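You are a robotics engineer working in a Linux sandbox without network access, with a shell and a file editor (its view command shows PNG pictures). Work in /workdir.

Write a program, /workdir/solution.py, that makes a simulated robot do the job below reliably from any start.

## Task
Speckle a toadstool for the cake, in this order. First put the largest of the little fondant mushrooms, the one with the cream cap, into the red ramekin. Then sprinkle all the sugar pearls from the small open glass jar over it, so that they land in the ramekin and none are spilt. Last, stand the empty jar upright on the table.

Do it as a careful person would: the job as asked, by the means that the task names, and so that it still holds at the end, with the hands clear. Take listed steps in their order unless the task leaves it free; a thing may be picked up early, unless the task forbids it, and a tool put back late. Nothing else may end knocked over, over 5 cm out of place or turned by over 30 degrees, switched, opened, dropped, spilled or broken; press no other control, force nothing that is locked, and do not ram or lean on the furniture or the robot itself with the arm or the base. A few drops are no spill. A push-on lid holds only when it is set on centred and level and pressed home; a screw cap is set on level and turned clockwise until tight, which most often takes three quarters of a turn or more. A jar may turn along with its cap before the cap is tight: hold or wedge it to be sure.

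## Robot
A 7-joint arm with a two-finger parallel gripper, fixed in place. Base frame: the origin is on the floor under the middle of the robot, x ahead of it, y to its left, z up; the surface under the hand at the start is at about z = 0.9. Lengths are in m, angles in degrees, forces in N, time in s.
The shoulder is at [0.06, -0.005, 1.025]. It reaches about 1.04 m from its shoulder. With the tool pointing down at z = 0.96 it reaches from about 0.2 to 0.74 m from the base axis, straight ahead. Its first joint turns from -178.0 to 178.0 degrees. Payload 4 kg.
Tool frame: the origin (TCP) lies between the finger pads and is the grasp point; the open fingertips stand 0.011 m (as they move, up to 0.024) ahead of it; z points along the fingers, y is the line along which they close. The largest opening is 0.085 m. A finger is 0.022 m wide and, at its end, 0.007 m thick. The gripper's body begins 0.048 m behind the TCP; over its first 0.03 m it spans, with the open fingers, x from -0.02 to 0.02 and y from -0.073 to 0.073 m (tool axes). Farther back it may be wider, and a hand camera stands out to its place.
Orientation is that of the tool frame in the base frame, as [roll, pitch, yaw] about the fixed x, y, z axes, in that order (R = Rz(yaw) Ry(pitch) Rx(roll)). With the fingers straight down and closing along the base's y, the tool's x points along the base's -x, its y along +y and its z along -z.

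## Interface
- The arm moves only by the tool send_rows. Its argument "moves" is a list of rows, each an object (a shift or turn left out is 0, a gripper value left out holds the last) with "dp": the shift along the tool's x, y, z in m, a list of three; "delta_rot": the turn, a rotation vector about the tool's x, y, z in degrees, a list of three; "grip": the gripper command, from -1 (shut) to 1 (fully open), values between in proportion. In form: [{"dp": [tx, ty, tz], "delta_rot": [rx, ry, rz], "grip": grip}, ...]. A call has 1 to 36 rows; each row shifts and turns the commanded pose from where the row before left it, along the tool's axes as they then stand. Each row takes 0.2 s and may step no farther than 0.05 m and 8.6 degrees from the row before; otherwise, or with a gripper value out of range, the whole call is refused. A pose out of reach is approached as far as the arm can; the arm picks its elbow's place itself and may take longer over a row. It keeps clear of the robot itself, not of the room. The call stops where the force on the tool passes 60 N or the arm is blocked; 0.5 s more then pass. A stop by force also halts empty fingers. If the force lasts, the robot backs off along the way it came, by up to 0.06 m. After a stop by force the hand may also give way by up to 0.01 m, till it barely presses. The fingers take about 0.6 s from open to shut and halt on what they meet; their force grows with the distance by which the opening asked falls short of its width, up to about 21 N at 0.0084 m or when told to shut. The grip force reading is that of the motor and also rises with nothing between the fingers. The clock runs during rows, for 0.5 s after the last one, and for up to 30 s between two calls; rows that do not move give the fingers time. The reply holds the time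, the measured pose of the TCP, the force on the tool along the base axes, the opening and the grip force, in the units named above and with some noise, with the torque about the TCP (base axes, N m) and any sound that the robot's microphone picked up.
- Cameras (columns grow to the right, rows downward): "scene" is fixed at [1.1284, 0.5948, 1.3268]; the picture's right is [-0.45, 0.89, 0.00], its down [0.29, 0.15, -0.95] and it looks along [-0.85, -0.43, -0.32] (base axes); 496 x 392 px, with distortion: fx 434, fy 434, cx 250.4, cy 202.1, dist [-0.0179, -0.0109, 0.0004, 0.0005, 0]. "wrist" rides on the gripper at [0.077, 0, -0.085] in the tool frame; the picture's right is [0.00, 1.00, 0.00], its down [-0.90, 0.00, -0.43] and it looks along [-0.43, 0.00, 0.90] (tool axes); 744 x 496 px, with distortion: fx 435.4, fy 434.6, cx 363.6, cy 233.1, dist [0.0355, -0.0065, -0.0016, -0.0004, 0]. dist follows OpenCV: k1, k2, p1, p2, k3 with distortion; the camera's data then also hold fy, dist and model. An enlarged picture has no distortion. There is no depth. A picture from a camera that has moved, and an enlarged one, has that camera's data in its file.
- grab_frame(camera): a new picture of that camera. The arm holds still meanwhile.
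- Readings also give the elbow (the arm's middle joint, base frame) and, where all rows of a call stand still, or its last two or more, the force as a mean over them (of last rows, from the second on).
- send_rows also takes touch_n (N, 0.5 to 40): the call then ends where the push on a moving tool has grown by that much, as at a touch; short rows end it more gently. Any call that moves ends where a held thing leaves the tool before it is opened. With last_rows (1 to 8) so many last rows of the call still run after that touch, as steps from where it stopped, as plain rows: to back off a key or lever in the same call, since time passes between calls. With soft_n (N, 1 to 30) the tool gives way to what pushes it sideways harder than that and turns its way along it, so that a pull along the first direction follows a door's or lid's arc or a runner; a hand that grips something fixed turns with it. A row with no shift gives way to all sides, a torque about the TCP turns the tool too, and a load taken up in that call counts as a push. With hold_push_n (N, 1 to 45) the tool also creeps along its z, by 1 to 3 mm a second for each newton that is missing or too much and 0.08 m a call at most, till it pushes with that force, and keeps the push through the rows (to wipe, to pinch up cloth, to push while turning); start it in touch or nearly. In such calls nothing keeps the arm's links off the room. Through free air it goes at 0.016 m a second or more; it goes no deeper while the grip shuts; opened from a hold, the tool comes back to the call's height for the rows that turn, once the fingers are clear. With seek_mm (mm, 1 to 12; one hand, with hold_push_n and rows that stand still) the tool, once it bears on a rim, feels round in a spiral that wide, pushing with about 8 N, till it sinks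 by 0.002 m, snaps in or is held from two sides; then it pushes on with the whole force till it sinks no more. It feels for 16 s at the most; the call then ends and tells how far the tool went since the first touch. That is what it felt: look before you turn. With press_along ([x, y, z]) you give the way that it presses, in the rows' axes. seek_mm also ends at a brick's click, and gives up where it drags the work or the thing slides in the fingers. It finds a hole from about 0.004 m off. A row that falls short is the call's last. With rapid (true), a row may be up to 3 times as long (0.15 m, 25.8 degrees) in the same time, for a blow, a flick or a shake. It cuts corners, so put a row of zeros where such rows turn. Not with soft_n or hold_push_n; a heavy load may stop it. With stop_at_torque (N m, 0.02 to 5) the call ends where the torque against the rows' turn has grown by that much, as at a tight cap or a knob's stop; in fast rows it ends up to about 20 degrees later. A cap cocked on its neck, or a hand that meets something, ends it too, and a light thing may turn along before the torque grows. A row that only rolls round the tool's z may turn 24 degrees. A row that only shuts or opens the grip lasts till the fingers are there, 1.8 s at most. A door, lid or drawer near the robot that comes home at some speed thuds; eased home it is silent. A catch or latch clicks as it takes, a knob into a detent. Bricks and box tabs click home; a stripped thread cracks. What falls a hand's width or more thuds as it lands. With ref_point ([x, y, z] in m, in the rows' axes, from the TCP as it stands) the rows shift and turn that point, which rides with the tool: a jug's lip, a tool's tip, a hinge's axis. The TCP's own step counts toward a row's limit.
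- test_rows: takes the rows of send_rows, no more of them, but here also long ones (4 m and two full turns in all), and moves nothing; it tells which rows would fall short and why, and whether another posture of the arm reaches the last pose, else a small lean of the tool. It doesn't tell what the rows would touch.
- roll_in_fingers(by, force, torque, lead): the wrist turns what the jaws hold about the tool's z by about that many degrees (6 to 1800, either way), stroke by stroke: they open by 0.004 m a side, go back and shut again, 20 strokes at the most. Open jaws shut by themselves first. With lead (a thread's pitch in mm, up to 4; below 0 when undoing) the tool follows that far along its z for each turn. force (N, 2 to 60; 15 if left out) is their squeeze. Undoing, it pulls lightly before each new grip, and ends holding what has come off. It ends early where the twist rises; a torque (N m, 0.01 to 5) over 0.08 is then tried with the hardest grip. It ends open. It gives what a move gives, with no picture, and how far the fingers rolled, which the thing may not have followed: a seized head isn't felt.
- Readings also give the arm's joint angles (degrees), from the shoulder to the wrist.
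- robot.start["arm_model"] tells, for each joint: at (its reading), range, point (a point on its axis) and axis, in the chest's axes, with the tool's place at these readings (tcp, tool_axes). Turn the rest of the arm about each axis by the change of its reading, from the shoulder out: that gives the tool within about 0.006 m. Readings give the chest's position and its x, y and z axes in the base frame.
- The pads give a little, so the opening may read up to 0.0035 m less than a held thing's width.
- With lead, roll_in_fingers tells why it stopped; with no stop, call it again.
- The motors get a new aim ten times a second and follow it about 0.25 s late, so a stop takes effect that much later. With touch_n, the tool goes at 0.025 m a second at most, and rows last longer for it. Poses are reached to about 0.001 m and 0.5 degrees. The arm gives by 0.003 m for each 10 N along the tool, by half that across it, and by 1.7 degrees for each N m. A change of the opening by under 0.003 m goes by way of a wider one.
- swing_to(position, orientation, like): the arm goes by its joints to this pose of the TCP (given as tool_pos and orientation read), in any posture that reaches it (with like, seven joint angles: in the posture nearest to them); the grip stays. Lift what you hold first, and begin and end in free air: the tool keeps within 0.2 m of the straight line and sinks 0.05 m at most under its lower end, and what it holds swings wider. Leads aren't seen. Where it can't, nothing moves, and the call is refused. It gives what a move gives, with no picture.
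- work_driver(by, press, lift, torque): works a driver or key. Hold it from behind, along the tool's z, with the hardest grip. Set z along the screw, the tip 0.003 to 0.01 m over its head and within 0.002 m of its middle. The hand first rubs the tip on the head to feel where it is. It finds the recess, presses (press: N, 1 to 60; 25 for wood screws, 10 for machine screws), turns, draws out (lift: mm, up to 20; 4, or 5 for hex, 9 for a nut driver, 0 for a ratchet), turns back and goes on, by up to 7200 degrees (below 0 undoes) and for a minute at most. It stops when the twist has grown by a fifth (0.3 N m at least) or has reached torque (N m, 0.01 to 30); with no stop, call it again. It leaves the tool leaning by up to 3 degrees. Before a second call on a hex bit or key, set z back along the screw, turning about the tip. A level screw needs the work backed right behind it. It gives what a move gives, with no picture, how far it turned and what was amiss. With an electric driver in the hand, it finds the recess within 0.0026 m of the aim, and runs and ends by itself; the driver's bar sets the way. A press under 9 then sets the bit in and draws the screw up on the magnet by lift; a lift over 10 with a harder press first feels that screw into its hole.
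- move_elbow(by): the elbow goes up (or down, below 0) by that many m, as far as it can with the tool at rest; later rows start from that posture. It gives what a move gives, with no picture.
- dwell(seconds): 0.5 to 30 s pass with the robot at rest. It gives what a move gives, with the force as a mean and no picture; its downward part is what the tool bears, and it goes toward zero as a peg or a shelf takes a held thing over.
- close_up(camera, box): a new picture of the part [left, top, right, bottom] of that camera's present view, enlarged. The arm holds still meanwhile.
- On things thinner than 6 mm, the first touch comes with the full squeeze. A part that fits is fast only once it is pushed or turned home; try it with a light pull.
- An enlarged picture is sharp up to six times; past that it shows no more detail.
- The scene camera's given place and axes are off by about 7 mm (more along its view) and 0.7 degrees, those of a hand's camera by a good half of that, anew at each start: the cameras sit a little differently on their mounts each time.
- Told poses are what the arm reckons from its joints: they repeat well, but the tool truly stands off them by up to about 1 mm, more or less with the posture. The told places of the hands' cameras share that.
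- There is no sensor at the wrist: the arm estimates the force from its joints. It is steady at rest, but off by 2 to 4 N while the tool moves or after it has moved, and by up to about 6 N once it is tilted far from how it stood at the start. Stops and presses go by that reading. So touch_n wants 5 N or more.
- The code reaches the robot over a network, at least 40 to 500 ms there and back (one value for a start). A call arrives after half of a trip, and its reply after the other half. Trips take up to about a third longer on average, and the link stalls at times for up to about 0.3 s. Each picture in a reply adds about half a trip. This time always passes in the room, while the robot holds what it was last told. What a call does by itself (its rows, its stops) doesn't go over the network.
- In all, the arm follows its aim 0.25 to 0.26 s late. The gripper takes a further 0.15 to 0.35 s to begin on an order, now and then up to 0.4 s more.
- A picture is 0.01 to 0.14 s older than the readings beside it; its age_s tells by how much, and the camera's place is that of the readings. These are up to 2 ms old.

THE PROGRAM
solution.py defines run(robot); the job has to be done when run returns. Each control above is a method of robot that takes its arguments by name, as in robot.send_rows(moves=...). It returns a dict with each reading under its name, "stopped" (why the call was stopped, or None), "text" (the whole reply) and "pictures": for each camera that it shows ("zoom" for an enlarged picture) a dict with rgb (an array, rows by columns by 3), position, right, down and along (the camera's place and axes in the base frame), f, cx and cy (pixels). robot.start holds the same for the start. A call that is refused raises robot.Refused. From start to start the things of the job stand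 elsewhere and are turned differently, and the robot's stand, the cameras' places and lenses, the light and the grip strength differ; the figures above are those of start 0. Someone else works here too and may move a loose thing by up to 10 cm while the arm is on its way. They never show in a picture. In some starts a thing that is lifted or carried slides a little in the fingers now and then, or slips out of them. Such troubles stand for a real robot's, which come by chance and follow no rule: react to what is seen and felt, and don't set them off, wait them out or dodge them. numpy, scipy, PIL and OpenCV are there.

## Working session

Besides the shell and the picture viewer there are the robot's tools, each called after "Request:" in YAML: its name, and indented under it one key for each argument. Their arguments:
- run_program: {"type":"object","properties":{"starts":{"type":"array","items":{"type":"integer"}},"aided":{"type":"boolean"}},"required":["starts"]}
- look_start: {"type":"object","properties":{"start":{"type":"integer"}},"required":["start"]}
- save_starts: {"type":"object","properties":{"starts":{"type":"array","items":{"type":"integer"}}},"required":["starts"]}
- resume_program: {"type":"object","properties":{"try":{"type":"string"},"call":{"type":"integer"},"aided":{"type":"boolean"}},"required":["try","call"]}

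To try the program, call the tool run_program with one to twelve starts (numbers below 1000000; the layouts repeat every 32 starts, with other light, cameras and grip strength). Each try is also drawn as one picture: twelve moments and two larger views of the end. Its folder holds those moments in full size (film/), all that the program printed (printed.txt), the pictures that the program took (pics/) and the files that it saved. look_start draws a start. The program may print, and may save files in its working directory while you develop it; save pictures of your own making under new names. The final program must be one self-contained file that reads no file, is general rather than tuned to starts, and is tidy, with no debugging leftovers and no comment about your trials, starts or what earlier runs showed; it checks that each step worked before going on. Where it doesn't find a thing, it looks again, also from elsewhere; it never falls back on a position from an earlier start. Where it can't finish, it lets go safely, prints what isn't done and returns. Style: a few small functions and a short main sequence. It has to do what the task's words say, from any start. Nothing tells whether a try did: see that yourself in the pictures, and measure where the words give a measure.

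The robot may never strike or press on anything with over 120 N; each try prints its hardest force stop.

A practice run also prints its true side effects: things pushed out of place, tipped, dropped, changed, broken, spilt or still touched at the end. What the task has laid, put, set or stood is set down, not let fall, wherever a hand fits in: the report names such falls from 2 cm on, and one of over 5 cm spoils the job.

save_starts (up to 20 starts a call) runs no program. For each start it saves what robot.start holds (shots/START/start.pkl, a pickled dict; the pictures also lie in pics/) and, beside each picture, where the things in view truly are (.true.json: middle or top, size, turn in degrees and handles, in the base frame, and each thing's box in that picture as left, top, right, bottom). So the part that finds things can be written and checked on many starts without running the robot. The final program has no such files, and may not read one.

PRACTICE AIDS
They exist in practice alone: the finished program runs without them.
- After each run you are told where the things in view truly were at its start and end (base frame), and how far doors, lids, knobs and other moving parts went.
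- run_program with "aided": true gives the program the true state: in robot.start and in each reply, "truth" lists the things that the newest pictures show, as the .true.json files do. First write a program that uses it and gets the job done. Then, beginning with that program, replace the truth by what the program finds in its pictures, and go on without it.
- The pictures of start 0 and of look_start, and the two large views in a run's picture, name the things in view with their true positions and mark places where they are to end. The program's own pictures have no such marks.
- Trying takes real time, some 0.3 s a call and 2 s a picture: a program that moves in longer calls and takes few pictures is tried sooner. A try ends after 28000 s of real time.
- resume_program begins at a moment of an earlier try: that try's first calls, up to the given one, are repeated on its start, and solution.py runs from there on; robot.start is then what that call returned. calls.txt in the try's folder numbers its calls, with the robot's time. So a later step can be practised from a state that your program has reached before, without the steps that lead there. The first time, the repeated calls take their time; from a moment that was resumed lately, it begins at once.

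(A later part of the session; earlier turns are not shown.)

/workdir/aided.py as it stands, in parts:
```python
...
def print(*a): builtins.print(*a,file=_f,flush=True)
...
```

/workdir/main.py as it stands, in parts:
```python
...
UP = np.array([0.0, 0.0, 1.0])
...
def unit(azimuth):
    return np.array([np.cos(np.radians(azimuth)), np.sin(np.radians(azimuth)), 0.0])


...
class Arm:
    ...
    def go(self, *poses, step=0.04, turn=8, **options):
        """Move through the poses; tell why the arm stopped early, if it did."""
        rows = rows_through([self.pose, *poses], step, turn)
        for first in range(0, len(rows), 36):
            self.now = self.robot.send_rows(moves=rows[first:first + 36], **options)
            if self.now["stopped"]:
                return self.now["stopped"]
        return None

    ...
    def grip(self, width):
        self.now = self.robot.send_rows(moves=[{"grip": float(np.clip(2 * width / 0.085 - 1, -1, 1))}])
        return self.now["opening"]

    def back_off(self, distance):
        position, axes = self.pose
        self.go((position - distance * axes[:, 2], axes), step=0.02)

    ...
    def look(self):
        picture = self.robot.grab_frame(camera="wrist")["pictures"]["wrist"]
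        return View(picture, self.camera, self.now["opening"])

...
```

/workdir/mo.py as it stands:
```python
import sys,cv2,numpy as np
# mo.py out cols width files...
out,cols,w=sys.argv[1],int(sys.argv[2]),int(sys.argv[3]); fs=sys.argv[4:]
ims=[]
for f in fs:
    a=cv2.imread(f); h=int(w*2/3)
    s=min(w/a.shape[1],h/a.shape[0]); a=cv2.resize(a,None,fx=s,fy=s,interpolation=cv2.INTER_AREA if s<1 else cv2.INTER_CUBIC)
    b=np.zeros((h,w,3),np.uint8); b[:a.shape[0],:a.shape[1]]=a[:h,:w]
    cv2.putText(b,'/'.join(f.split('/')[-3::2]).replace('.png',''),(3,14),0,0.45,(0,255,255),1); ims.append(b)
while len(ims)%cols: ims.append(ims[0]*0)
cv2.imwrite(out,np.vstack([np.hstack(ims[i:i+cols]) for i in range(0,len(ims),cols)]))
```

```bash
cd /workdir && sed -n 40,120p runs/028_start1029/calls.txt | tr '\n' ';' | sed 's/ s / /g; s/send_rows/S/g; s/grab_frame/g/g'; ls runs/028_start1029 runs/028_start1029/pics | head -70 | tr '\n' ' '
```

```text
40 71.9 S;41 74.5 S;42 76.3 S;43 76.7 g;44 78.0 S;45 79.8 S;46 84.5 swing_to;47 84.8 g;48 87.0 S;49 87.3 g;50 89.5 S;51 89.8 g;52 91.8 S;53 92.1 g;54 94.8 S;55 95.2 g;56 97.1 S;57 97.4 g;58 99.4 S;59 99.8 g;60 101.9 S;61 102.2 g;62 105.1 S;63 105.4 g;64 107.6 S;65 107.9 g;66 110.1 S;67 110.4 g;68 112.6 S;69 113.0 g;70 119.1 swing_to;71 119.4 g;72 121.2 S;73 121.5 g;74 123.3 S;75 123.6 g;76 125.4 S;77 125.7 g;78 127.6 S;79 127.9 g;80 129.8 S;81 130.1 g;82 132.1 S;83 132.4 g;84 134.2 S;85 134.4 g;86 137.0 S;87 137.3 g;88 139.1 S;89 139.4 g;90 141.3 S;91 141.6 g;92 144.4 S;93 144.8 g;94 146.7 S;95 147.0 g;96 148.8 S;97 149.1 g;98 150.9 S;99 151.3 g;100 153.1 S;101 153.3 g;102 155.3 S;103 155.6 g;104 157.7 S;105 158.1 g;106 177.3 swing_to;107 178.4 S;108 178.8 g;109 180.7 S;110 181.1 g;111 183.3 S;112 185.4 S;113 185.8 g;114 187.2 S;115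 187.5 g;116 189.4 S;117 189.7 g;118 191.6 S;119 191.9 g;120 193.8 S;runs/028_start1029: calls.txt film film.png pics printed.txt solution.py  runs/028_start1029/pics: 000_scene.json 000_scene.png 000_wrist.json 000_wrist.png 003_wrist.json 003_wrist.png 005_wrist.json 005_wrist.png 008_wrist.json 008_wrist.png 010_wrist.json 010_wrist.png 012_wrist.json 012_wrist.png 015_wrist.json 015_wrist.png 017_wrist.json 017_wrist.png 020_wrist.json 020_wrist.png 022_wrist.json 022_wrist.png 025_wrist.json 025_wrist.png 027_wrist.json 027_wrist.png 030_wrist.json 030_wrist.png 033_wrist.json 033_wrist.png 048_wrist.json 048_wrist.png 055_wrist.json 055_wrist.png 060_wrist.json 060_wrist.png 062_wrist.json 062_wrist.png 064_wrist.json 064_wrist.png 067_wrist.json 067_wrist.png 070_wrist.json 070_wrist.png 072_wrist.json 072_wrist.png 074_wrist.json 074_wrist.png 077_wrist.json 077_wrist.png 079_wrist.json 079_wrist.png 082_wrist.json 082_wrist.png 084_wrist.json 084_wrist.png 086_wrist.json 086_wrist.png 089_wrist.json 089_wrist.png 091_wrist.json 
```

```bash
cd /workdir && (sed '/^def run(robot)/,$d' main.py; cat <<'EOF'
def run(robot):
    arm=Arm(robot)
    def show(): return f"{arm.now['opening']*1000:.1f}/{arm.now['grip_force']:.1f}"
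    arm.grip(0); print(show())
    arm.grip(0.064); print(show())
    for w in (.060,.059,.058,.057,.056,.055,.054,.052):
        out=[]
        for i in range(20):
            arm.grip(0.064); arm.grip(w); out.append(show())
        print(w,*out)
EOF
) > solution.py
```

```text
(no output)
```

Request:
resume_program:
  try: "028_start1029"
  call: 111

```text
start 1029: the program ran to its end; ended at 669 s after 322 calls; force stops 0; side effects: fondant mushroom broken; sugar pearls is still touched; picture: runs/031_start1029/film.png
truly, at the start (base frame, m): fondant mushroom middle [0.506, -0.044, 0.913], turned -150.0 degrees; ramekin middle [0.605, 0.324, 0.923], turned -135.0 degrees; open jar of sugar pearls middle [0.32, -0.069, 0.942], turned 93.0 degrees; work table top [0.509, 0.325, 0.9], turned 135.0 degrees; ganache lump middle [0.347, 0.054, 0.921], turned -173.0 degrees; chocolatey teaspoon middle [0.395, 0.044, 0.924], turned 119.0 degrees; fine paintbrush middle [0.49, -0.092, 0.904], turned -170.0 degrees; paint plate middle [0.341, 0.124, 0.91], turned 135.0 degrees; fondant mushroom middle [0.545, -0.057, 0.907], turned 155.0 degrees; fondant mushroom middle [0.56, -0.024, 0.908], turned -39.0 degrees; white chocolate button middle [0.556, 0.0, 0.904], turned 135.0 degrees; phone side button middle [0.466, -0.209, 0.905], slid to -0.0 (shut 0.0, open 0.001); blue plunger middle [0.607, -0.064, 0.931], slid to -0.0 (shut 0.0, open 0.005); white chocolate button middle [0.571, -0.003, 0.904], turned 135.0 degrees; white chocolate chunk middle [0.181, 0.038, 0.906], turned 147.0 degrees; white chocolate button middle [0.581, 0.026, 0.904], turned 135.0 degrees
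truly, at the end (base frame, m): fondant mushroom middle [0.607, 0.322, 0.921], turned -146.0 degrees; ramekin middle [0.605, 0.324, 0.923], turned -135.0 degrees; open jar of sugar pearls middle [0.321, -0.065, 0.942], turned 91.0 degrees; work table top [0.509, 0.325, 0.9], turned 135.0 degrees; ganache lump middle [0.347, 0.054, 0.921], turned -173.0 degrees; chocolatey teaspoon middle [0.395, 0.044, 0.924], turned 119.0 degrees; fine paintbrush middle [0.49, -0.092, 0.904], turned -170.0 degrees; white chocolate chunk middle [0.181, 0.038, 0.906], turned 147.0 degrees; paint plate middle [0.341, 0.124, 0.91], turned 135.0 degrees; fondant mushroom middle [0.545, -0.057, 0.907], turned 155.0 degrees; fondant mushroom middle [0.56, -0.024, 0.908], turned -39.0 degrees; phone middle [0.511, -0.225, 0.905], turned 128.0 degrees; white chocolate button middle [0.556, 0.0, 0.904], turned 135.0 degrees; white chocolate button middle [0.571, -0.003, 0.904], turned 135.0 degrees; fondant mushroom middle [0.592, -0.116, 0.91], turned -21.0 degrees; white chocolate button middle [0.588, -0.005, 0.904], turned 135.0 degrees
truly, parts that move: phone side button slides from 0 (shut) to 1 (open) mm: -0 at the start, -0 to -0 on the way, -0 at the end; blue plunger slides from 0 (shut) to 5 (open) mm: -0 at the start, -0 to -0 on the way, -0 at the end
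58.1/42.6
64.0/0.0
0.06 60.1/0.1 60.1/0.1 60.1/0.0 60.1/0.1 60.1/0.1 60.1/0.0 64.7/3.4 60.1/0.0 60.1/0.1 60.1/0.0 60.1/0.2 60.1/0.1 60.1/0.2 60.1/0.0 60.1/0.1 60.1/0.0 60.1/0.0 60.1/0.1 60.1/0.1 60.1/0.0
0.059 59.1/0.0 59.1/0.0 59.1/0.1 59.1/0.0 59.7/0.1 59.7/0.1 59.7/0.1 59.7/0.0 59.7/0.1 59.7/0.1 59.7/0.0 59.7/0.1 59.7/0.1 59.7/0.1 59.7/0.0 59.7/0.1 59.7/0.1 59.7/0.1 59.7/0.0 59.7/0.1
0.058 58.4/0.0 58.4/0.0 58.4/0.1 58.4/0.0 58.4/0.0 58.4/0.0 58.4/0.1 58.4/0.0 58.4/0.0 58.4/0.1 58.4/0.0 58.4/0.2 58.4/0.1 58.4/0.0 58.4/0.0 58.4/0.1 58.4/0.0 58.4/0.0 58.4/0.0 58.1/0.2
0.057 58.1/3.3 58.1/4.4 58.1/4.0 58.1/4.0 58.1/1.4 58.1/3.3 58.1/2.8 58.1/4.0 58.1/4.5 58.1/1.0 58.1/3.6 58.1/4.4 58.1/4.1 58.1/1.4 58.1/3.3 58.1/4.0 58.1/3.8 58.1/1.3 58.1/3.2 58.1/2.3
0.056 58.1/7.6 58.1/8.5 58.1/8.6 58.1/8.0 58.1/8.5 58.1/8.3 58.1/8.4 58.1/8.3 58.1/8.8 58.1/8.6 58.1/17.1 58.1/8.8 58.1/7.9 58.1/17.4 58.1/8.7 58.1/8.4 58.1/17.0 58.1/8.4 58.1/16.6 58.1/8.6
0.055 58.1/12.5 58.1/12.3 58.1/12.5 58.1/12.5 58.1/12.7 58.1/12.7 58.1/13.1 58.1/12.3 58.1/12.7 58.1/12.7 58.1/12.2 58.1/12.6 58.1/13.0 58.1/12.9 58.1/12.4 58.1/12.6 58.1/13.0 58.1/12.9 58.1/12.9 58.1/13.4
0.054 58.1/16.5 58.1/16.7 58.1/16.4 58.1/16.3 58.1/16.9 58.1/16.7 58.1/16.6 58.1/16.6 58.1/16.3 58.1/16.4 58.1/17.0 58.1/17.0 58.1/17.2 58.1/16.2 58.1/17.1 58.1/16.4 58.1/16.7 58.1/16.8 58.1/16.8 58.1/16.5
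0.052 58.1/25.0 58.1/25.4 58.1/25.4 58.1/25.5 58.1/25.3 58.1/25.1 58.1/25.2 58.1/24.6 58.1/25.8 58.1/25.8 58.1/25.7 58.1/25.2 58.1/25.7 58.1/25.5 58.1/25.7 58.1/25.0 58.1/25.7 58.1/25.4 58.1/25.6 58.1/25.6
```

```bash
cd /workdir && (sed '/^def run(robot)/,$d' main.py; cat <<'EOF'
def g(w): return float(np.clip(2*w/0.085-1,-1,1))
def run(robot):
    arm=Arm(robot)
    def show(): return f"{arm.now['grip_force']:.0f}"
    def plain(*ws):
        for w in ws: arm.grip(w)
        return show()
    def ramp(a,ws,move=0.0):
        arm.grip(a)
        arm.now=robot.send_rows(moves=[{'dp':[0,0,move*(-1)**i],'grip':g(w)} for i,w in enumerate(ws)]); return show()
    arm.grip(0)
    S={'64-56':lambda:plain(.064,.056),'60-56':lambda:plain(.064,.060,.056),'59.3-56':lambda:plain(.064,.0593,.056),'75-56':lambda:plain(.075,.056),
       '64-56.5':lambda:plain(.064,.0565),'64-55.5':lambda:plain(.064,.0555),'58-56':lambda:plain(.064,.058,.056),
       'ramp':lambda:ramp(.064,np.linspace(.060,.056,10),0.0002),
       'mov':lambda:ramp(.064,[.056]*6,0.0002)}
    for k in S: print(k,*[S[k]() for i in range(24)])
    o=[]
    for i in range(12):
        a=plain(.064,.056); arm.now=robot.dwell(seconds=2); b=show(); o.append(a+'>'+b+'>'+plain(.056))
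    print(*o)
EOF
) > solution.py
```

```text
(no output)
```

Request:
resume_program:
  try: "028_start1029"
  call: 111

```text
start 1029: the program ran to its end; ended at 1116 s after 553 calls; force stops 0; side effects: fondant mushroom broken; sugar pearls is still touched; picture: runs/032_start1029/film.png
truly, at the start (base frame, m): fondant mushroom middle [0.506, -0.044, 0.913], turned -150.0 degrees; ramekin middle [0.605, 0.324, 0.923], turned -135.0 degrees; open jar of sugar pearls middle [0.32, -0.069, 0.942], turned 93.0 degrees; work table top [0.509, 0.325, 0.9], turned 135.0 degrees; ganache lump middle [0.347, 0.054, 0.921], turned -173.0 degrees; chocolatey teaspoon middle [0.395, 0.044, 0.924], turned 119.0 degrees; fine paintbrush middle [0.49, -0.092, 0.904], turned -170.0 degrees; paint plate middle [0.341, 0.124, 0.91], turned 135.0 degrees; fondant mushroom middle [0.545, -0.057, 0.907], turned 155.0 degrees; fondant mushroom middle [0.56, -0.024, 0.908], turned -39.0 degrees; white chocolate button middle [0.556, 0.0, 0.904], turned 135.0 degrees; phone side button middle [0.466, -0.209, 0.905], slid to -0.0 (shut 0.0, open 0.001); blue plunger middle [0.607, -0.064, 0.931], slid to -0.0 (shut 0.0, open 0.005); white chocolate button middle [0.571, -0.003, 0.904], turned 135.0 degrees; white chocolate chunk middle [0.181, 0.038, 0.906], turned 147.0 degrees; white chocolate button middle [0.581, 0.026, 0.904], turned 135.0 degrees
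truly, at the end (base frame, m): fondant mushroom middle [0.607, 0.322, 0.921], turned -146.0 degrees; ramekin middle [0.605, 0.324, 0.923], turned -135.0 degrees; open jar of sugar pearls middle [0.321, -0.063, 0.942], turned 91.0 degrees; work table top [0.509, 0.325, 0.9], turned 135.0 degrees; ganache lump middle [0.347, 0.054, 0.921], turned -173.0 degrees; chocolatey teaspoon middle [0.395, 0.044, 0.924], turned 119.0 degrees; fine paintbrush middle [0.49, -0.092, 0.904], turned -170.0 degrees; white chocolate chunk middle [0.181, 0.038, 0.906], turned 147.0 degrees; paint plate middle [0.341, 0.124, 0.91], turned 135.0 degrees; fondant mushroom middle [0.545, -0.057, 0.907], turned 155.0 degrees; fondant mushroom middle [0.56, -0.024, 0.908], turned -39.0 degrees; white chocolate button middle [0.556, 0.0, 0.904], turned 135.0 degrees; phone middle [0.511, -0.225, 0.905], turned 128.0 degrees; white chocolate button middle [0.571, -0.003, 0.904], turned 135.0 degrees; fondant mushroom middle [0.592, -0.116, 0.91], turned -21.0 degrees; white chocolate button middle [0.588, -0.005, 0.904], turned 135.0 degrees
truly, parts that move: phone side button slides from 0 (shut) to 1 (open) mm: -0 at the start, -0 to -0 on the way, -0 at the end; blue plunger slides from 0 (shut) to 5 (open) mm: -0 at the start, -0 to -0 on the way, -0 at the end
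64-56 7 8 17 9 9 8 9 9 17 17 9 9 9 9 17 9 9 9 9 16 9 17 9 9
60-56 8 8 8 12 8 8 8 8 7 8 8 7 7 7 8 8 8 9 8 8 9 8 9 8
59.3-56 8 8 17 17 16 17 12 12 8 8 8 8 17 8 8 16 10 16 8 17 8 8 16 8
75-56 8 8 8 8 8 8 8 9 9 8 9 8 8 8 9 9 8 8 8 12 9 12 8 12
64-56.5 5 5 4 4 4 4 4 4 4 4 4 4 4 4 4 4 4 4 4 4 4 4 4 4
64-55.5 8 9 8 9 8 8 8 8 8 9 9 8 8 8 8 9 9 9 9 8 8 8 9 9
58-56 8 17 11 8 7 12 8 12 12 13 8 8 12 8 11 11 12 11 12 7 8 7 11 8
ramp 7 8 6 9 7 12 7 7 7 7 6 7 7 8 8 12 7 7 9 8 6 8 7 8
mov 8 8 8 9 9 8 8 8 8 9 9 9 8 9 8 9 9 8 9 8 9 9 9 8
9>9>9 9>9>9 9>8>8 8>8>9 9>9>9 16>9>8 8>9>9 15>9>8 9>8>9 8>9>8 8>9>8 9>8>9
```

```bash
cd /workdir && (sed '/^def run(robot)/,$d' main.py; cat <<'EOF'
def g(w): return float(np.clip(2*w/0.085-1,-1,1))
def run(robot):
    arm=Arm(robot)
    def show(): return f"{arm.now['opening']*1000:.1f}/{arm.now['grip_force']:.0f}"
    def plain(*ws):
        for w in ws: arm.grip(w)
        return show()
    def ramp(a,ws,move=0.0):
        arm.grip(a)
        arm.now=robot.send_rows(moves=[{'dp':[0,0,move*(-1)**i],'grip':g(w)} for i,w in enumerate(ws)]); return show()
    S={'125-90':lambda:plain(.0125,.009),'125-87':lambda:plain(.0125,.0087),'200-87':lambda:plain(.02,.0087),'200-84':lambda:plain(.02,.0084),
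       '125-84':lambda:plain(.0125,.0084),'200-80':lambda:plain(.02,.008),
       'ramp80':lambda:ramp(.0135,np.linspace(.0125,.008,10),0.0001)}
    for k in S: print(k,*[S[k]() for i in range(20)])
EOF
) > solution.py
```

```text
(no output)
```

Request:
resume_program:
  try: "028_start1029"
  call: 29

```text
start 1029: the program ran to its end; ended at 519 s after 280 calls; force stops 0; side effects: none; picture: runs/033_start1029/film.png
truly, at the start (base frame, m): fondant mushroom middle [0.506, -0.044, 0.913], turned -150.0 degrees; ramekin middle [0.605, 0.324, 0.923], turned -135.0 degrees; open jar of sugar pearls middle [0.32, -0.069, 0.942], turned 93.0 degrees; work table top [0.509, 0.325, 0.9], turned 135.0 degrees; ganache lump middle [0.347, 0.054, 0.921], turned -173.0 degrees; chocolatey teaspoon middle [0.395, 0.044, 0.924], turned 119.0 degrees; fine paintbrush middle [0.49, -0.092, 0.904], turned -170.0 degrees; paint plate middle [0.341, 0.124, 0.91], turned 135.0 degrees; fondant mushroom middle [0.545, -0.057, 0.907], turned 155.0 degrees; fondant mushroom middle [0.56, -0.024, 0.908], turned -39.0 degrees; white chocolate button middle [0.556, 0.0, 0.904], turned 135.0 degrees; phone side button middle [0.466, -0.209, 0.905], slid to -0.0 (shut 0.0, open 0.001); blue plunger middle [0.607, -0.064, 0.931], slid to -0.0 (shut 0.0, open 0.005); white chocolate button middle [0.571, -0.003, 0.904], turned 135.0 degrees; white chocolate chunk middle [0.181, 0.038, 0.906], turned 147.0 degrees; white chocolate button middle [0.581, 0.026, 0.904], turned 135.0 degrees
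truly, at the end (base frame, m): fondant mushroom middle [0.505, -0.044, 0.913], turned -151.0 degrees; ramekin middle [0.605, 0.324, 0.923], turned -135.0 degrees; open jar of sugar pearls middle [0.32, -0.069, 0.942], turned 93.0 degrees; work table top [0.509, 0.325, 0.9], turned 135.0 degrees; fine paintbrush middle [0.49, -0.092, 0.904], turned -170.0 degrees; fondant mushroom middle [0.545, -0.057, 0.907], turned 155.0 degrees; fondant mushroom middle [0.56, -0.024, 0.908], turned -39.0 degrees; white chocolate button middle [0.556, 0.0, 0.904], turned 135.0 degrees; white chocolate button middle [0.571, -0.003, 0.904], turned 135.0 degrees; white chocolate button middle [0.588, -0.005, 0.904], turned 135.0 degrees; blue plunger middle [0.607, -0.064, 0.931], slid to -0.0 (shut 0.0, open 0.005); fondant mushroom middle [0.592, -0.116, 0.91], turned -21.0 degrees; flower plunger mould middle [0.607, -0.064, 0.913], turned 135.0 degrees; white chocolate button middle [0.602, -0.015, 0.904], turned 135.0 degrees; white chocolate button middle [0.581, 0.026, 0.904], turned 135.0 degrees; chocolatey teaspoon middle [0.395, 0.044, 0.924], turned 119.0 degrees
truly, parts that move: phone side button slides from 0 (shut) to 1 (open) mm: -0 at the start, -0 to -0 on the way, -0 at the end; blue plunger slides from 0 (shut) to 5 (open) mm: -0 at the start, -0 to -0 on the way, -0 at the end
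125-90 9.2/2 9.6/0 9.6/0 9.6/1 9.6/0 9.6/2 9.6/1 9.6/0 9.6/0 9.6/0 9.6/5 9.6/1 9.6/0 9.6/1 9.2/2 9.6/1 9.6/0 13.5/2 9.6/1 9.6/1
125-87 12.5/0 9.6/0 23.1/0 24.1/0 9.2/3 9.6/1 9.2/3 8.9/1 8.9/1 8.9/0 8.9/0 8.9/0 8.9/0 8.9/0 8.9/0 8.9/0 8.9/0 8.9/0 8.9/2 8.9/0
200-87 9.6/0 9.2/0 8.9/1 9.2/0 8.9/1 9.6/0 8.9/0 8.9/2 9.2/0 8.9/2 9.2/0 8.9/1 9.6/0 8.9/0 8.9/2 9.2/0 8.9/2 9.2/0 8.9/1 9.6/0
200-84 8.9/0 8.9/2 9.2/0 8.9/1 9.2/0 8.9/0 8.3/3 8.9/0 8.9/3 8.9/0 8.9/3 9.2/0 8.9/2 9.2/0 8.9/0 8.3/4 8.9/1 8.3/2 8.9/0 8.9/3
125-84 8.9/1 8.9/0 8.9/0 8.9/1 8.9/0 8.9/0 8.9/0 8.9/2 8.9/0 22.8/0 8.9/0 8.9/0 8.3/3 8.9/0 8.9/0 9.2/0 16.5/2 8.9/1 8.9/1 8.9/0
200-80 8.3/3 8.9/0 8.9/2 8.3/4 8.9/0 8.3/3 8.9/1 8.3/3 8.9/0 8.9/2 8.3/5 8.9/2 8.3/3 8.9/0 8.3/3 8.9/0 8.9/2 8.9/0 8.9/2 8.3/5
ramp80 9.2/0 8.3/3 9.6/0 9.6/0 9.6/0 9.2/0 8.9/1 9.6/0 9.6/0 9.6/0 8.9/1 8.9/2 9.2/0 9.6/0 8.9/2 9.6/0 9.6/0 9.6/0 8.9/2 9.6/0
```

```bash
cd /workdir && python3 - <<'EOF'
import glob,re
out=[]
for f in sorted(glob.glob('runs/0[12]*/trace.txt')):
    j=[];m=[]
    L=open(f).read().splitlines()
    prev=None
    for l in L:
        g=re.search(r"op ([\d.]+) ([\d.]+)",l)
        if not g: continue
        o,F=float(g[1]),float(g[2])
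        if 0.055<o<0.06 and F>10: j.append(F)
        if prev is not None and 0.0115<prev<0.0145 and o<0.0105: m.append(f"{o*1000:.1f}/{F:.0f}")
        prev=o
    if j and m: out.append((sorted(j)[len(j)//2],f.split('/')[1][:3]+'_'+f.split('start')[1].split('/')[0],m))
for o in sorted(out): print(o[0],o[1],*o[2],end=' | ')
EOF
```

```text
21.7 027_27 9.3/3 | 21.8 024_19 9.2/3 | 21.8 025_19 9.2/3 | 21.9 027_30 9.1/3 | 22.9 025_24 9.4/3 | 23.8 024_24 9.4/4 | 23.8 026_24 9.0/12 9.4/2 | 25.7 023_10 9.2/3 | 28.8 024_16 9.3/5 | 28.8 024_28 9.2/3 | 28.8 026_28 9.2/2 | 28.9 027_21 9.2/5 | 29.7 023_31 9.2/4 | 30.5 024_15 9.2/3 | 30.8 025_15 9.2/3 | 33.8 026_22 9.4/4 | 37.8 023_13 9.2/3 | 38.0 024_26 8.3/19 8.8/2 | 38.6 023_23 8.2/18 9.0/2 | 38.6 026_3 9.3/5 | 38.7 024_18 9.2/5 | 38.8 023_18 9.2/5 | 39.7 023_8 9.2/4 | 39.8 023_29 9.2/6 | 39.8 024_8 9.2/8 9.2/4 | 40.8 023_26 9.1/3 | 
```

```bash
cd /workdir && (sed '/^def run(robot)/,$d' main.py; cat <<'EOF'
def run(robot):
    arm=Arm(robot)
    def show(): return f"{arm.now['opening']*1000:.1f}/{arm.now['grip_force']:.1f}"
    for i in range(4):
        arm.grip(0); a=show(); arm.now=robot.dwell(seconds=1); print(a,show(),end=' '); arm.grip(0.026); print(show())
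EOF
) > solution.py
```

```text
(no output)
```

Request:
resume_program:
  try: "028_start1029"
  call: 26

```text
start 1029: the program ran to its end; ended at 67 s after 12 calls; force stops 0; side effects: none; picture: runs/034_start1029/film.png
truly, at the start (base frame, m): fondant mushroom middle [0.506, -0.044, 0.913], turned -150.0 degrees; ramekin middle [0.605, 0.324, 0.923], turned -135.0 degrees; open jar of sugar pearls middle [0.32, -0.069, 0.942], turned 93.0 degrees; work table top [0.509, 0.325, 0.9], turned 135.0 degrees; ganache lump middle [0.347, 0.054, 0.921], turned -173.0 degrees; chocolatey teaspoon middle [0.395, 0.044, 0.924], turned 119.0 degrees; fine paintbrush middle [0.49, -0.092, 0.904], turned -170.0 degrees; paint plate middle [0.341, 0.124, 0.91], turned 135.0 degrees; fondant mushroom middle [0.545, -0.057, 0.907], turned 155.0 degrees; fondant mushroom middle [0.56, -0.024, 0.908], turned -39.0 degrees; white chocolate button middle [0.556, 0.0, 0.904], turned 135.0 degrees; phone side button middle [0.466, -0.209, 0.905], slid to -0.0 (shut 0.0, open 0.001); blue plunger middle [0.607, -0.064, 0.931], slid to -0.0 (shut 0.0, open 0.005); white chocolate button middle [0.571, -0.003, 0.904], turned 135.0 degrees; white chocolate chunk middle [0.181, 0.038, 0.906], turned 147.0 degrees; white chocolate button middle [0.581, 0.026, 0.904], turned 135.0 degrees
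truly, at the end (base frame, m): fondant mushroom middle [0.506, -0.044, 0.913], turned -150.0 degrees; ramekin middle [0.605, 0.324, 0.923], turned -135.0 degrees; open jar of sugar pearls middle [0.32, -0.069, 0.942], turned 93.0 degrees; work table top [0.509, 0.325, 0.9], turned 135.0 degrees; fine paintbrush middle [0.49, -0.092, 0.904], turned -170.0 degrees; fondant mushroom middle [0.545, -0.057, 0.907], turned 155.0 degrees; fondant mushroom middle [0.56, -0.024, 0.908], turned -39.0 degrees; white chocolate button middle [0.556, 0.0, 0.904], turned 135.0 degrees; blue plunger middle [0.607, -0.064, 0.931], slid to -0.0 (shut 0.0, open 0.005); white chocolate button middle [0.571, -0.003, 0.904], turned 135.0 degrees; white chocolate button middle [0.588, -0.005, 0.904], turned 135.0 degrees; white chocolate button middle [0.599, -0.036, 0.904], turned 135.0 degrees; fondant mushroom middle [0.592, -0.116, 0.91], turned -21.0 degrees; flower plunger mould middle [0.607, -0.064, 0.913], turned 135.0 degrees; white chocolate button middle [0.602, -0.015, 0.904], turned 135.0 degrees; white chocolate button middle [0.581, 0.026, 0.904], turned 135.0 degrees
truly, parts that move: phone side button slides from 0 (shut) to 1 (open) mm: -0 at the start, -0 to -0 on the way, -0 at the end; blue plunger slides from 0 (shut) to 5 (open) mm: -0 at the start, -0 to -0 on the way, -0 at the end
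0.0/31.5 0.0/31.1 26.1/0.0
0.0/34.1 0.0/34.3 26.1/0.1
0.0/35.4 0.0/33.8 26.1/0.1
0.0/34.7 0.0/34.0 26.1/0.0
```

```bash
cd /workdir && cat > pin.sh <<'EOS'
(sed '/^def run(robot)/,$d' main.py; cat <<EOF
def run(robot):
    arm=Arm(robot)
    def show(): return f"{arm.now['opening']*1000:.1f}/{arm.now['grip_force']:.1f}"
    for i in range($3):
        arm.grip($1); arm.grip($2); print(show(),end=' ')
EOF
) > solution.py
EOS
sh pin.sh 0.0125 0.0083 60
```

```text
(no output)
```

Request:
resume_program:
  try: "028_start1029"
  call: 29

```text
start 1029: the program ran to its end; ended at 237 s after 120 calls; force stops 0; side effects: fondant mushroom broken; picture: runs/035_start1029/film.png
truly, at the start (base frame, m): fondant mushroom middle [0.506, -0.044, 0.913], turned -150.0 degrees; ramekin middle [0.605, 0.324, 0.923], turned -135.0 degrees; open jar of sugar pearls middle [0.32, -0.069, 0.942], turned 93.0 degrees; work table top [0.509, 0.325, 0.9], turned 135.0 degrees; ganache lump middle [0.347, 0.054, 0.921], turned -173.0 degrees; chocolatey teaspoon middle [0.395, 0.044, 0.924], turned 119.0 degrees; fine paintbrush middle [0.49, -0.092, 0.904], turned -170.0 degrees; paint plate middle [0.341, 0.124, 0.91], turned 135.0 degrees; fondant mushroom middle [0.545, -0.057, 0.907], turned 155.0 degrees; fondant mushroom middle [0.56, -0.024, 0.908], turned -39.0 degrees; white chocolate button middle [0.556, 0.0, 0.904], turned 135.0 degrees; phone side button middle [0.466, -0.209, 0.905], slid to -0.0 (shut 0.0, open 0.001); blue plunger middle [0.607, -0.064, 0.931], slid to -0.0 (shut 0.0, open 0.005); white chocolate button middle [0.571, -0.003, 0.904], turned 135.0 degrees; white chocolate chunk middle [0.181, 0.038, 0.906], turned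 147.0 degrees; white chocolate button middle [0.581, 0.026, 0.904], turned 135.0 degrees
truly, at the end (base frame, m): fondant mushroom middle [0.508, -0.042, 0.913], turned -149.0 degrees; ramekin middle [0.605, 0.324, 0.923], turned -135.0 degrees; open jar of sugar pearls middle [0.32, -0.069, 0.942], turned 93.0 degrees; work table top [0.509, 0.325, 0.9], turned 135.0 degrees; fine paintbrush middle [0.49, -0.092, 0.904], turned -170.0 degrees; fondant mushroom middle [0.545, -0.057, 0.907], turned 155.0 degrees; fondant mushroom middle [0.56, -0.024, 0.908], turned -39.0 degrees; white chocolate button middle [0.556, 0.0, 0.904], turned 135.0 degrees; white chocolate button middle [0.571, -0.003, 0.904], turned 135.0 degrees; white chocolate button middle [0.588, -0.005, 0.904], turned 135.0 degrees; blue plunger middle [0.607, -0.064, 0.931], slid to -0.0 (shut 0.0, open 0.005); fondant mushroom middle [0.592, -0.116, 0.91], turned -21.0 degrees; flower plunger mould middle [0.607, -0.064, 0.913], turned 135.0 degrees; white chocolate button middle [0.602, -0.015, 0.904], turned 135.0 degrees; white chocolate button middle [0.581, 0.026, 0.904], turned 135.0 degrees; chocolatey teaspoon middle [0.395, 0.044, 0.924], turned 119.0 degrees
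truly, parts that move: phone side button slides from 0 (shut) to 1 (open) mm: -0 at the start, -0 to -0 on the way, -0 at the end; blue plunger slides from 0 (shut) to 5 (open) mm: -0 at the start, -0 to -0 on the way, -0 at the end
9.2/1.9 9.2/2.8 9.2/3.8 9.2/4.4 9.2/4.2 9.2/4.4 9.2/4.2 9.2/3.7 9.2/3.8 9.2/4.0 9.2/5.0 9.2/4.0 9.2/4.4 7.9/0.0 8.3/0.7 8.3/0.1 8.3/0.0 8.3/0.1 8.3/0.1 8.9/0.0 8.9/0.0 8.9/0.1 8.9/0.1 8.9/0.0 8.9/0.2 8.9/0.1 8.9/0.0 8.9/0.0 8.3/2.6 8.3/1.0 8.9/0.1 8.3/2.4 8.3/0.2 8.3/0.4 8.3/0.1 8.3/0.0 8.3/0.1 8.3/0.0 8.9/0.0 8.9/0.2 8.9/0.1 8.9/0.1 8.9/0.2 8.3/2.5 8.3/1.3 8.3/0.3 8.3/0.4 8.3/0.0 8.3/0.0 9.2/0.0 8.3/0.7 8.3/0.0 8.3/0.0 8.3/0.1 9.2/0.0 8.3/0.0 8.9/0.1 8.9/0.0 8.3/3.0 8.9/0.0
```

```bash
cd /workdir && sh pin.sh 0.0135 0.0087 100
```

```text
(no output)
```

Request:
resume_program:
  try: "028_start1029"
  call: 29

```text
start 1029: the program ran to its end; ended at 350 s after 200 calls; force stops 0; side effects: fondant mushroom broken; picture: runs/036_start1029/film.png
truly, at the start (base frame, m): fondant mushroom middle [0.506, -0.044, 0.913], turned -150.0 degrees; ramekin middle [0.605, 0.324, 0.923], turned -135.0 degrees; open jar of sugar pearls middle [0.32, -0.069, 0.942], turned 93.0 degrees; work table top [0.509, 0.325, 0.9], turned 135.0 degrees; ganache lump middle [0.347, 0.054, 0.921], turned -173.0 degrees; chocolatey teaspoon middle [0.395, 0.044, 0.924], turned 119.0 degrees; fine paintbrush middle [0.49, -0.092, 0.904], turned -170.0 degrees; paint plate middle [0.341, 0.124, 0.91], turned 135.0 degrees; fondant mushroom middle [0.545, -0.057, 0.907], turned 155.0 degrees; fondant mushroom middle [0.56, -0.024, 0.908], turned -39.0 degrees; white chocolate button middle [0.556, 0.0, 0.904], turned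 135.0 degrees; phone side button middle [0.466, -0.209, 0.905], slid to -0.0 (shut 0.0, open 0.001); blue plunger middle [0.607, -0.064, 0.931], slid to -0.0 (shut 0.0, open 0.005); white chocolate button middle [0.571, -0.003, 0.904], turned 135.0 degrees; white chocolate chunk middle [0.181, 0.038, 0.906], turned 147.0 degrees; white chocolate button middle [0.581, 0.026, 0.904], turned 135.0 degrees
truly, at the end (base frame, m): fondant mushroom middle [0.503, -0.044, 0.913], turned -150.0 degrees; ramekin middle [0.605, 0.324, 0.923], turned -135.0 degrees; open jar of sugar pearls middle [0.32, -0.069, 0.942], turned 93.0 degrees; work table top [0.509, 0.325, 0.9], turned 135.0 degrees; fine paintbrush middle [0.49, -0.092, 0.904], turned -170.0 degrees; fondant mushroom middle [0.545, -0.057, 0.907], turned 155.0 degrees; fondant mushroom middle [0.56, -0.024, 0.908], turned -39.0 degrees; white chocolate button middle [0.556, 0.0, 0.904], turned 135.0 degrees; white chocolate button middle [0.571, -0.003, 0.904], turned 135.0 degrees; white chocolate button middle [0.588, -0.005, 0.904], turned 135.0 degrees; blue plunger middle [0.607, -0.064, 0.931], slid to -0.0 (shut 0.0, open 0.005); fondant mushroom middle [0.592, -0.116, 0.91], turned -21.0 degrees; flower plunger mould middle [0.607, -0.064, 0.913], turned 135.0 degrees; white chocolate button middle [0.602, -0.015, 0.904], turned 135.0 degrees; white chocolate button middle [0.581, 0.026, 0.904], turned 135.0 degrees; chocolatey teaspoon middle [0.395, 0.044, 0.924], turned 119.0 degrees
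truly, parts that move: phone side button slides from 0 (shut) to 1 (open) mm: -0 at the start, -0 to -0 on the way, -0 at the end; blue plunger slides from 0 (shut) to 5 (open) mm: -0 at the start, -0 to -0 on the way, -0 at the end
9.2/0.0 8.9/0.1 8.9/0.0 8.9/0.1 8.9/0.0 8.9/0.1 8.9/0.0 7.6/0.4 8.9/0.1 8.9/0.0 8.9/0.2 8.9/0.1 8.9/0.0 8.9/0.0 8.9/0.0 9.6/0.0 8.3/0.0 11.6/2.4 8.3/0.1 8.3/0.0 8.3/0.0 8.3/0.1 8.3/0.1 8.9/0.0 8.9/0.2 8.9/0.1 8.9/0.0 8.9/0.0 8.9/0.0 8.9/0.0 8.9/0.1 8.9/0.1 8.9/0.2 8.3/0.0 8.3/0.1 8.3/0.0 8.3/0.1 9.2/0.0 9.2/0.0 7.9/0.2 7.9/0.1 8.3/0.1 8.9/0.2 8.9/0.0 7.9/0.1 8.9/0.0 7.9/0.1 8.9/0.0 7.9/0.0 9.2/0.0 9.2/0.0 9.2/0.0 7.9/0.0 7.9/0.1 7.9/0.0 7.9/0.0 8.3/0.1 8.3/0.0 8.3/0.0 7.9/0.0 9.2/0.0 7.9/0.0 7.9/0.2 7.9/0.0 7.9/0.1 7.9/0.1 7.9/0.0 7.9/0.2 7.9/0.0 7.9/0.1 9.2/0.1 9.2/0.0 9.2/0.0 9.2/0.0 9.2/0.2 9.2/0.1 8.9/0.2 8.9/0.1 8.9/0.1 8.9/0.1 8.9/0.1 9.2/0.1 8.3/0.1 8.3/0.1 8.3/0.0 8.3/0.1 8.3/0.0 8.9/0.0 8.9/0.1 8.9/0.1 8.9/0.2 8.9/0.1 7.9/0.0 7.9/0.0 8.9/0.0 8.9/0.1 8.9/0.0 8.9/0.0 8.3/0.0 8.3/0.0
```

```bash
cd /workdir && ls runs/036_start1029/film runs/036_start1029/pics | tr '\n' ' '; python3 - <<'EOF'
from PIL import Image
import glob
for r in ('033','036'):
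    fs=sorted(glob.glob(f'runs/{r}_start1029/film/*'))
    print(r,[ (f.split('/')[-1],Image.open(f).size) for f in fs[-3:]])
EOF
```

```text
runs/036_start1029/film: 00_52s.png 01_69s.png 02_86s.png 03_97s.png 04_116s.png 05_139s.png 06_165s.png 07_194s.png 08_228s.png 09_254s.png 10_300s.png 11_350s.png 033 [('09_361s.png', (640, 400)), ('10_451s.png', (640, 400)), ('11_519s.png', (640, 400))]
036 [('09_254s.png', (640, 400)), ('10_300s.png', (640, 400)), ('11_350s.png', (640, 400))]ls: cannot access 'runs/036_start1029/pics': No such file or directory
```

View /workdir/runs/036_start1029/film.png

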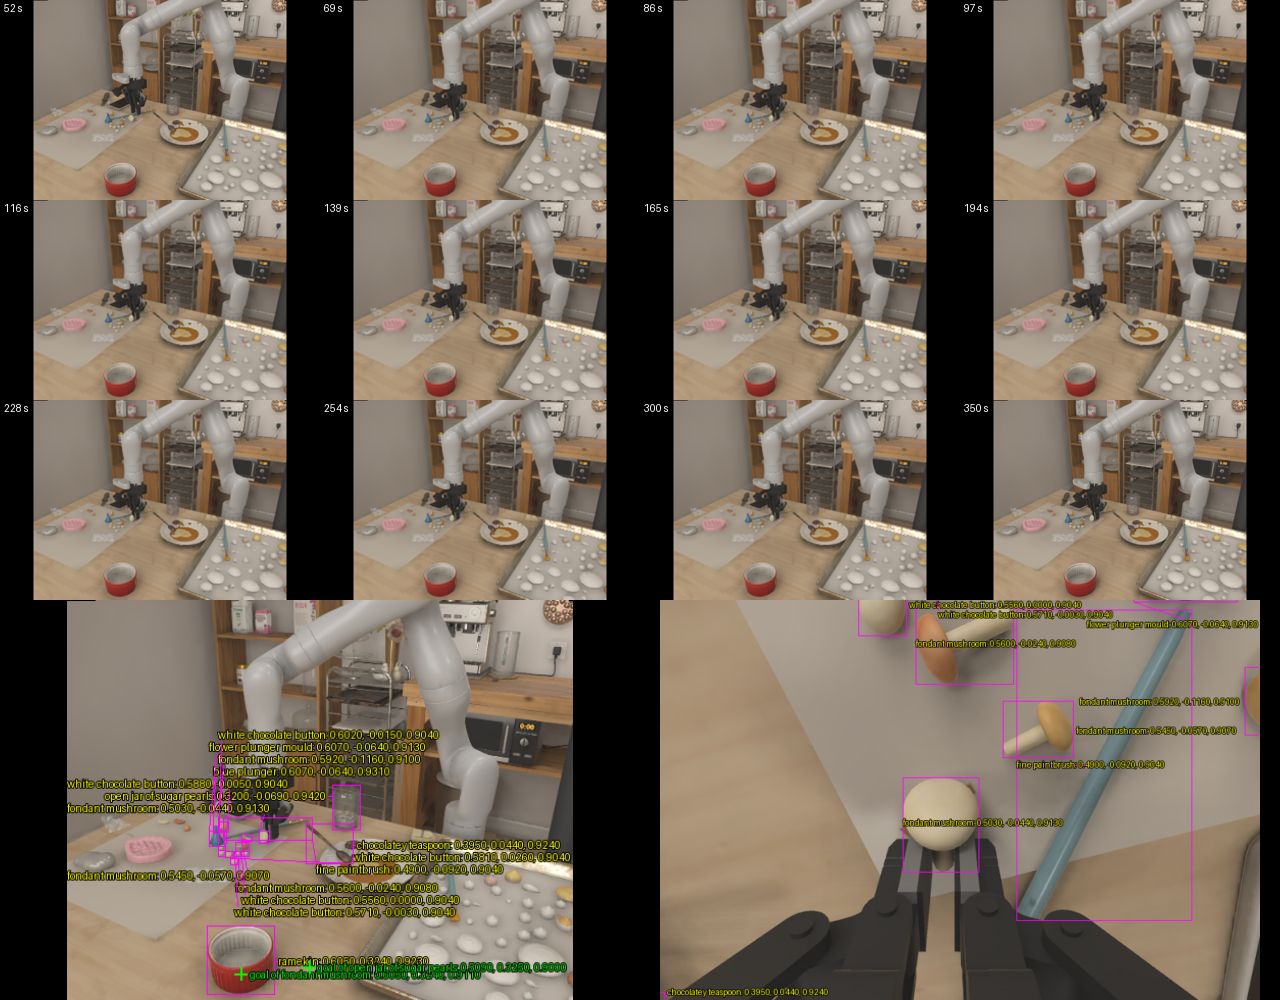

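```bash
cd /workdir && (sed '/^def run(robot)/,$d' main.py; cat <<'EOF'
def run(robot):
    arm=Arm(robot)
    def show(): return f"{arm.now['opening']*1000:.1f}/{arm.now['grip_force']:.1f}"
    def pic(n): cv2.imwrite(n+'.png',robot.close_up(camera='wrist',box=[300,250,420,350])['pictures']['zoom']['rgb'][...,::-1])
    for i in range(2):
        arm.grip(0.0135); print(show(),end=' '); arm.grip(0.0087); print(show(),arm.now['ft_force'])
    pic('a')
    arm.back_off(0.015); print(show()); pic('b')
EOF
) > solution.py
```

```text
(no output)
```

Request:
resume_program:
  try: "028_start1029"
  call: 29

```text
start 1029: the program ran to its end; ended at 61 s after 7 calls; force stops 0; side effects: fondant mushroom broken; picture: runs/037_start1029/film.png
truly, at the start (base frame, m): fondant mushroom middle [0.506, -0.044, 0.913], turned -150.0 degrees; ramekin middle [0.605, 0.324, 0.923], turned -135.0 degrees; open jar of sugar pearls middle [0.32, -0.069, 0.942], turned 93.0 degrees; work table top [0.509, 0.325, 0.9], turned 135.0 degrees; ganache lump middle [0.347, 0.054, 0.921], turned -173.0 degrees; chocolatey teaspoon middle [0.395, 0.044, 0.924], turned 119.0 degrees; fine paintbrush middle [0.49, -0.092, 0.904], turned -170.0 degrees; paint plate middle [0.341, 0.124, 0.91], turned 135.0 degrees; fondant mushroom middle [0.545, -0.057, 0.907], turned 155.0 degrees; fondant mushroom middle [0.56, -0.024, 0.908], turned -39.0 degrees; white chocolate button middle [0.556, 0.0, 0.904], turned 135.0 degrees; phone side button middle [0.466, -0.209, 0.905], slid to -0.0 (shut 0.0, open 0.001); blue plunger middle [0.607, -0.064, 0.931], slid to -0.0 (shut 0.0, open 0.005); white chocolate button middle [0.571, -0.003, 0.904], turned 135.0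 degrees; white chocolate chunk middle [0.181, 0.038, 0.906], turned 147.0 degrees; white chocolate button middle [0.581, 0.026, 0.904], turned 135.0 degrees
truly, at the end (base frame, m): fondant mushroom middle [0.506, -0.043, 0.913], turned -150.0 degrees; ramekin middle [0.605, 0.324, 0.923], turned -135.0 degrees; open jar of sugar pearls middle [0.32, -0.069, 0.942], turned 93.0 degrees; work table top [0.509, 0.325, 0.9], turned 135.0 degrees; fine paintbrush middle [0.49, -0.092, 0.904], turned -170.0 degrees; fondant mushroom middle [0.545, -0.057, 0.907], turned 155.0 degrees; fondant mushroom middle [0.56, -0.024, 0.908], turned -39.0 degrees; white chocolate button middle [0.556, 0.0, 0.904], turned 135.0 degrees; white chocolate button middle [0.571, -0.003, 0.904], turned 135.0 degrees; white chocolate button middle [0.588, -0.005, 0.904], turned 135.0 degrees; blue plunger middle [0.607, -0.064, 0.931], slid to -0.0 (shut 0.0, open 0.005); fondant mushroom middle [0.592, -0.116, 0.91], turned -21.0 degrees; flower plunger mould middle [0.607, -0.064, 0.913], turned 135.0 degrees; white chocolate button middle [0.602, -0.015, 0.904], turned 135.0 degrees; white chocolate button middle [0.581, 0.026, 0.904], turned 135.0 degrees; chocolatey teaspoon middle [0.395, 0.044, 0.924], turned 119.0 degrees
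truly, parts that move: phone side button slides from 0 (shut) to 1 (open) mm: -0 at the start, -0 to -0 on the way, -0 at the end; blue plunger slides from 0 (shut) to 5 (open) mm: -0 at the start, -0 to -0 on the way, -0 at the end
13.2/0.0 9.2/0.0 [-0.2, -0.9, -0.8]
13.5/0.0 8.9/0.1 [0.4, -0.8, -0.9]
8.9/0.1
```

```bash
cd /workdir && ls runs/037_start1029 && python3 mo.py /tmp/ab.png 2 500 runs/037_start1029/a.png runs/037_start1029/b.png
```

```text
a.png
b.png
calls.txt
film
film.png
pics
printed.txt
solution.py
```

View /tmp/ab.png

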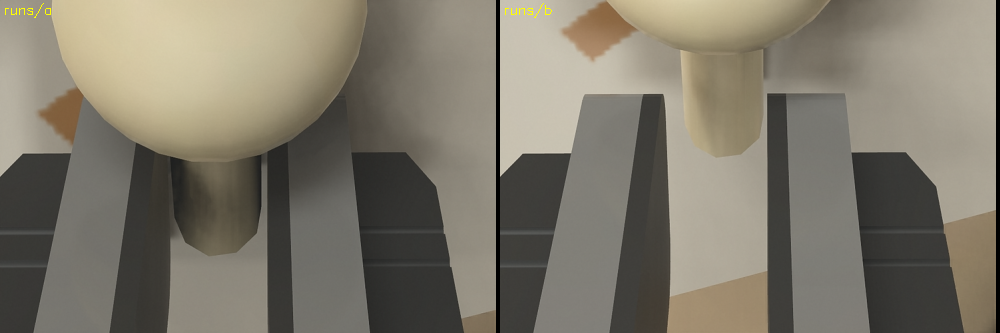

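```bash
cd /workdir && cat > pin.sh <<'EOS'
(sed '/^def run(robot)/,$d' main.py; cat <<EOF
def run(robot):
    arm=Arm(robot)
    def show(): return f"{arm.now['opening']*1000:.1f}/{arm.now['grip_force']:.0f}"
    def pic(n): cv2.imwrite(n+'.png',robot.close_up(camera='wrist',box=[220,160,520,360])['pictures']['zoom']['rgb'][...,::-1])
    p,R=arm.pose; q=p+0.019*unit(30)+0.005*UP
    arm.go((p+0.03*UP,R),step=0.01); arm.grip(0.04); arm.go((q+0.025*UP,R),(q,R),step=0.01)
    pic('a')
    for a,b,n in [$1]:
        print(a,b,end=': ')
        for i in range(n):
            arm.grip(a); arm.grip(b); print(show(),end=' ')
        print()
    pic('b'); arm.back_off(0.03); print(show()); pic('c')
EOF
) > solution.py
EOS
sh pin.sh "(.034,.028,25),(.034,.0275,25),(.034,.027,25),(.034,.026,25)"
```

```text
(no output)
```

Request:
resume_program:
  try: "028_start1029"
  call: 29

```text
start 1029: the program ran to its end; ended at 349 s after 207 calls; force stops 0; side effects: fondant mushroom broken; fondant mushroom is still touched; picture: runs/038_start1029/film.png
truly, at the start (base frame, m): fondant mushroom middle [0.506, -0.044, 0.913], turned -150.0 degrees; ramekin middle [0.605, 0.324, 0.923], turned -135.0 degrees; open jar of sugar pearls middle [0.32, -0.069, 0.942], turned 93.0 degrees; work table top [0.509, 0.325, 0.9], turned 135.0 degrees; ganache lump middle [0.347, 0.054, 0.921], turned -173.0 degrees; chocolatey teaspoon middle [0.395, 0.044, 0.924], turned 119.0 degrees; fine paintbrush middle [0.49, -0.092, 0.904], turned -170.0 degrees; paint plate middle [0.341, 0.124, 0.91], turned 135.0 degrees; fondant mushroom middle [0.545, -0.057, 0.907], turned 155.0 degrees; fondant mushroom middle [0.56, -0.024, 0.908], turned -39.0 degrees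; white chocolate button middle [0.556, 0.0, 0.904], turned 135.0 degrees; phone side button middle [0.466, -0.209, 0.905], slid to -0.0 (shut 0.0, open 0.001); blue plunger middle [0.607, -0.064, 0.931], slid to -0.0 (shut 0.0, open 0.005); white chocolate button middle [0.571, -0.003, 0.904], turned 135.0 degrees; white chocolate chunk middle [0.181, 0.038, 0.906], turned 147.0 degrees; white chocolate button middle [0.581, 0.026, 0.904], turned 135.0 degrees
truly, at the end (base frame, m): fondant mushroom middle [0.503, -0.043, 0.94], turned -153.0 degrees; ramekin middle [0.605, 0.324, 0.923], turned -135.0 degrees; open jar of sugar pearls middle [0.32, -0.069, 0.942], turned 93.0 degrees; work table top [0.509, 0.325, 0.9], turned 135.0 degrees; fondant mushroom middle [0.545, -0.057, 0.907], turned 155.0 degrees; fondant mushroom middle [0.56, -0.024, 0.908], turned -39.0 degrees; fine paintbrush middle [0.49, -0.092, 0.904], turned -170.0 degrees; white chocolate button middle [0.556, 0.0, 0.904], turned 135.0 degrees; white chocolate button middle [0.571, -0.003, 0.904], turned 135.0 degrees; white chocolate button middle [0.588, -0.005, 0.904], turned 135.0 degrees; blue plunger middle [0.607, -0.064, 0.931], slid to -0.0 (shut 0.0, open 0.005); white chocolate button middle [0.599, -0.036, 0.904], turned 135.0 degrees; white chocolate button middle [0.602, -0.015, 0.904], turned 135.0 degrees; flower plunger mould middle [0.607, -0.064, 0.913], turned 135.0 degrees; white chocolate button middle [0.581, 0.026, 0.904], turned 135.0 degrees; fondant mushroom middle [0.592, -0.116, 0.91], turned -21.0 degrees
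truly, parts that move: phone side button slides from 0 (shut) to 1 (open) mm: -0 at the start, -0 to -0 on the way, -0 at the end; blue plunger slides from 0 (shut) to 5 (open) mm: -0 at the start, -0 to -0 on the way, -0 at the end
0.034 0.028: 28.7/1 28.7/1 28.7/2 28.7/2 29.0/3 28.7/1 30.4/0 28.1/0 28.1/0 28.1/0 28.1/0 27.7/0 27.7/0 27.7/0 27.7/0 27.7/0 27.7/0 27.7/0 27.7/0 27.7/0 27.7/0 27.7/0 27.7/0 27.7/0 27.7/0 
0.034 0.0275: 27.7/0 27.7/0 27.7/0 27.7/0 27.7/0 27.7/0 27.7/0 28.1/0 28.1/0 28.1/0 28.1/0 28.1/0 28.1/0 28.1/0 28.1/0 28.1/0 28.1/0 28.1/0 28.1/0 28.1/0 28.1/0 28.1/0 28.1/0 28.1/0 28.1/0 
0.034 0.027: 26.7/0 26.7/0 26.7/0 26.7/0 26.7/0 26.7/0 26.7/0 26.7/0 26.7/0 26.7/0 26.7/0 26.7/0 26.7/0 26.7/0 27.1/0 27.1/0 27.1/0 27.1/0 27.1/0 27.1/0 27.1/0 27.1/0 27.1/0 27.1/0 27.1/0 
0.034 0.026: 26.4/0 26.4/0 26.4/0 26.4/0 26.4/0 26.4/0 26.4/0 26.4/0 26.4/0 26.4/0 26.4/0 26.4/0 26.4/0 26.4/0 26.4/0 26.4/0 26.4/0 26.4/0 26.4/0 26.4/0 26.4/0 26.4/0 26.4/0 26.4/0 26.4/0 
26.4/0
```

```bash
cd /workdir && (sed '/^def run(robot)/,$d' main.py; cat <<'EOF'
def g(w): return float(np.clip(2*w/0.085-1,-1,1))
def run(robot):
    arm=Arm(robot); arm.grip(0); k=[1]
    def rows(ws):
        mv=[]
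        for w in ws:
            k[0]*=-1; mv.append({'dp':[0,0,0.0002*k[0]],'grip':g(w)})
        arm.now=robot.send_rows(moves=mv); return arm.now['opening']*1000,arm.now['grip_force']
    f=open('data.txt','w')
    for a in (.0615,.064,.070,.085):
        for n in (1,2,3):
            o=[]
            for i in range(40):
                s=arm.grip(a); r=rows([.057]*n); o.append(r)
                if n==1: arm.robot.dwell(seconds=0.5)
                print(a,n,s,*r,file=f)
            o=np.array(o); t=o[:,0]<58.6
            print(a,n,'touching',t.sum(),'top',np.sort(o[t,1])[::-1][:8].round(0).tolist(),'free',np.sort(o[~t,1])[::-1][:3].round(0).tolist())
EOF
) > solution.py
```

```text
(no output)
```

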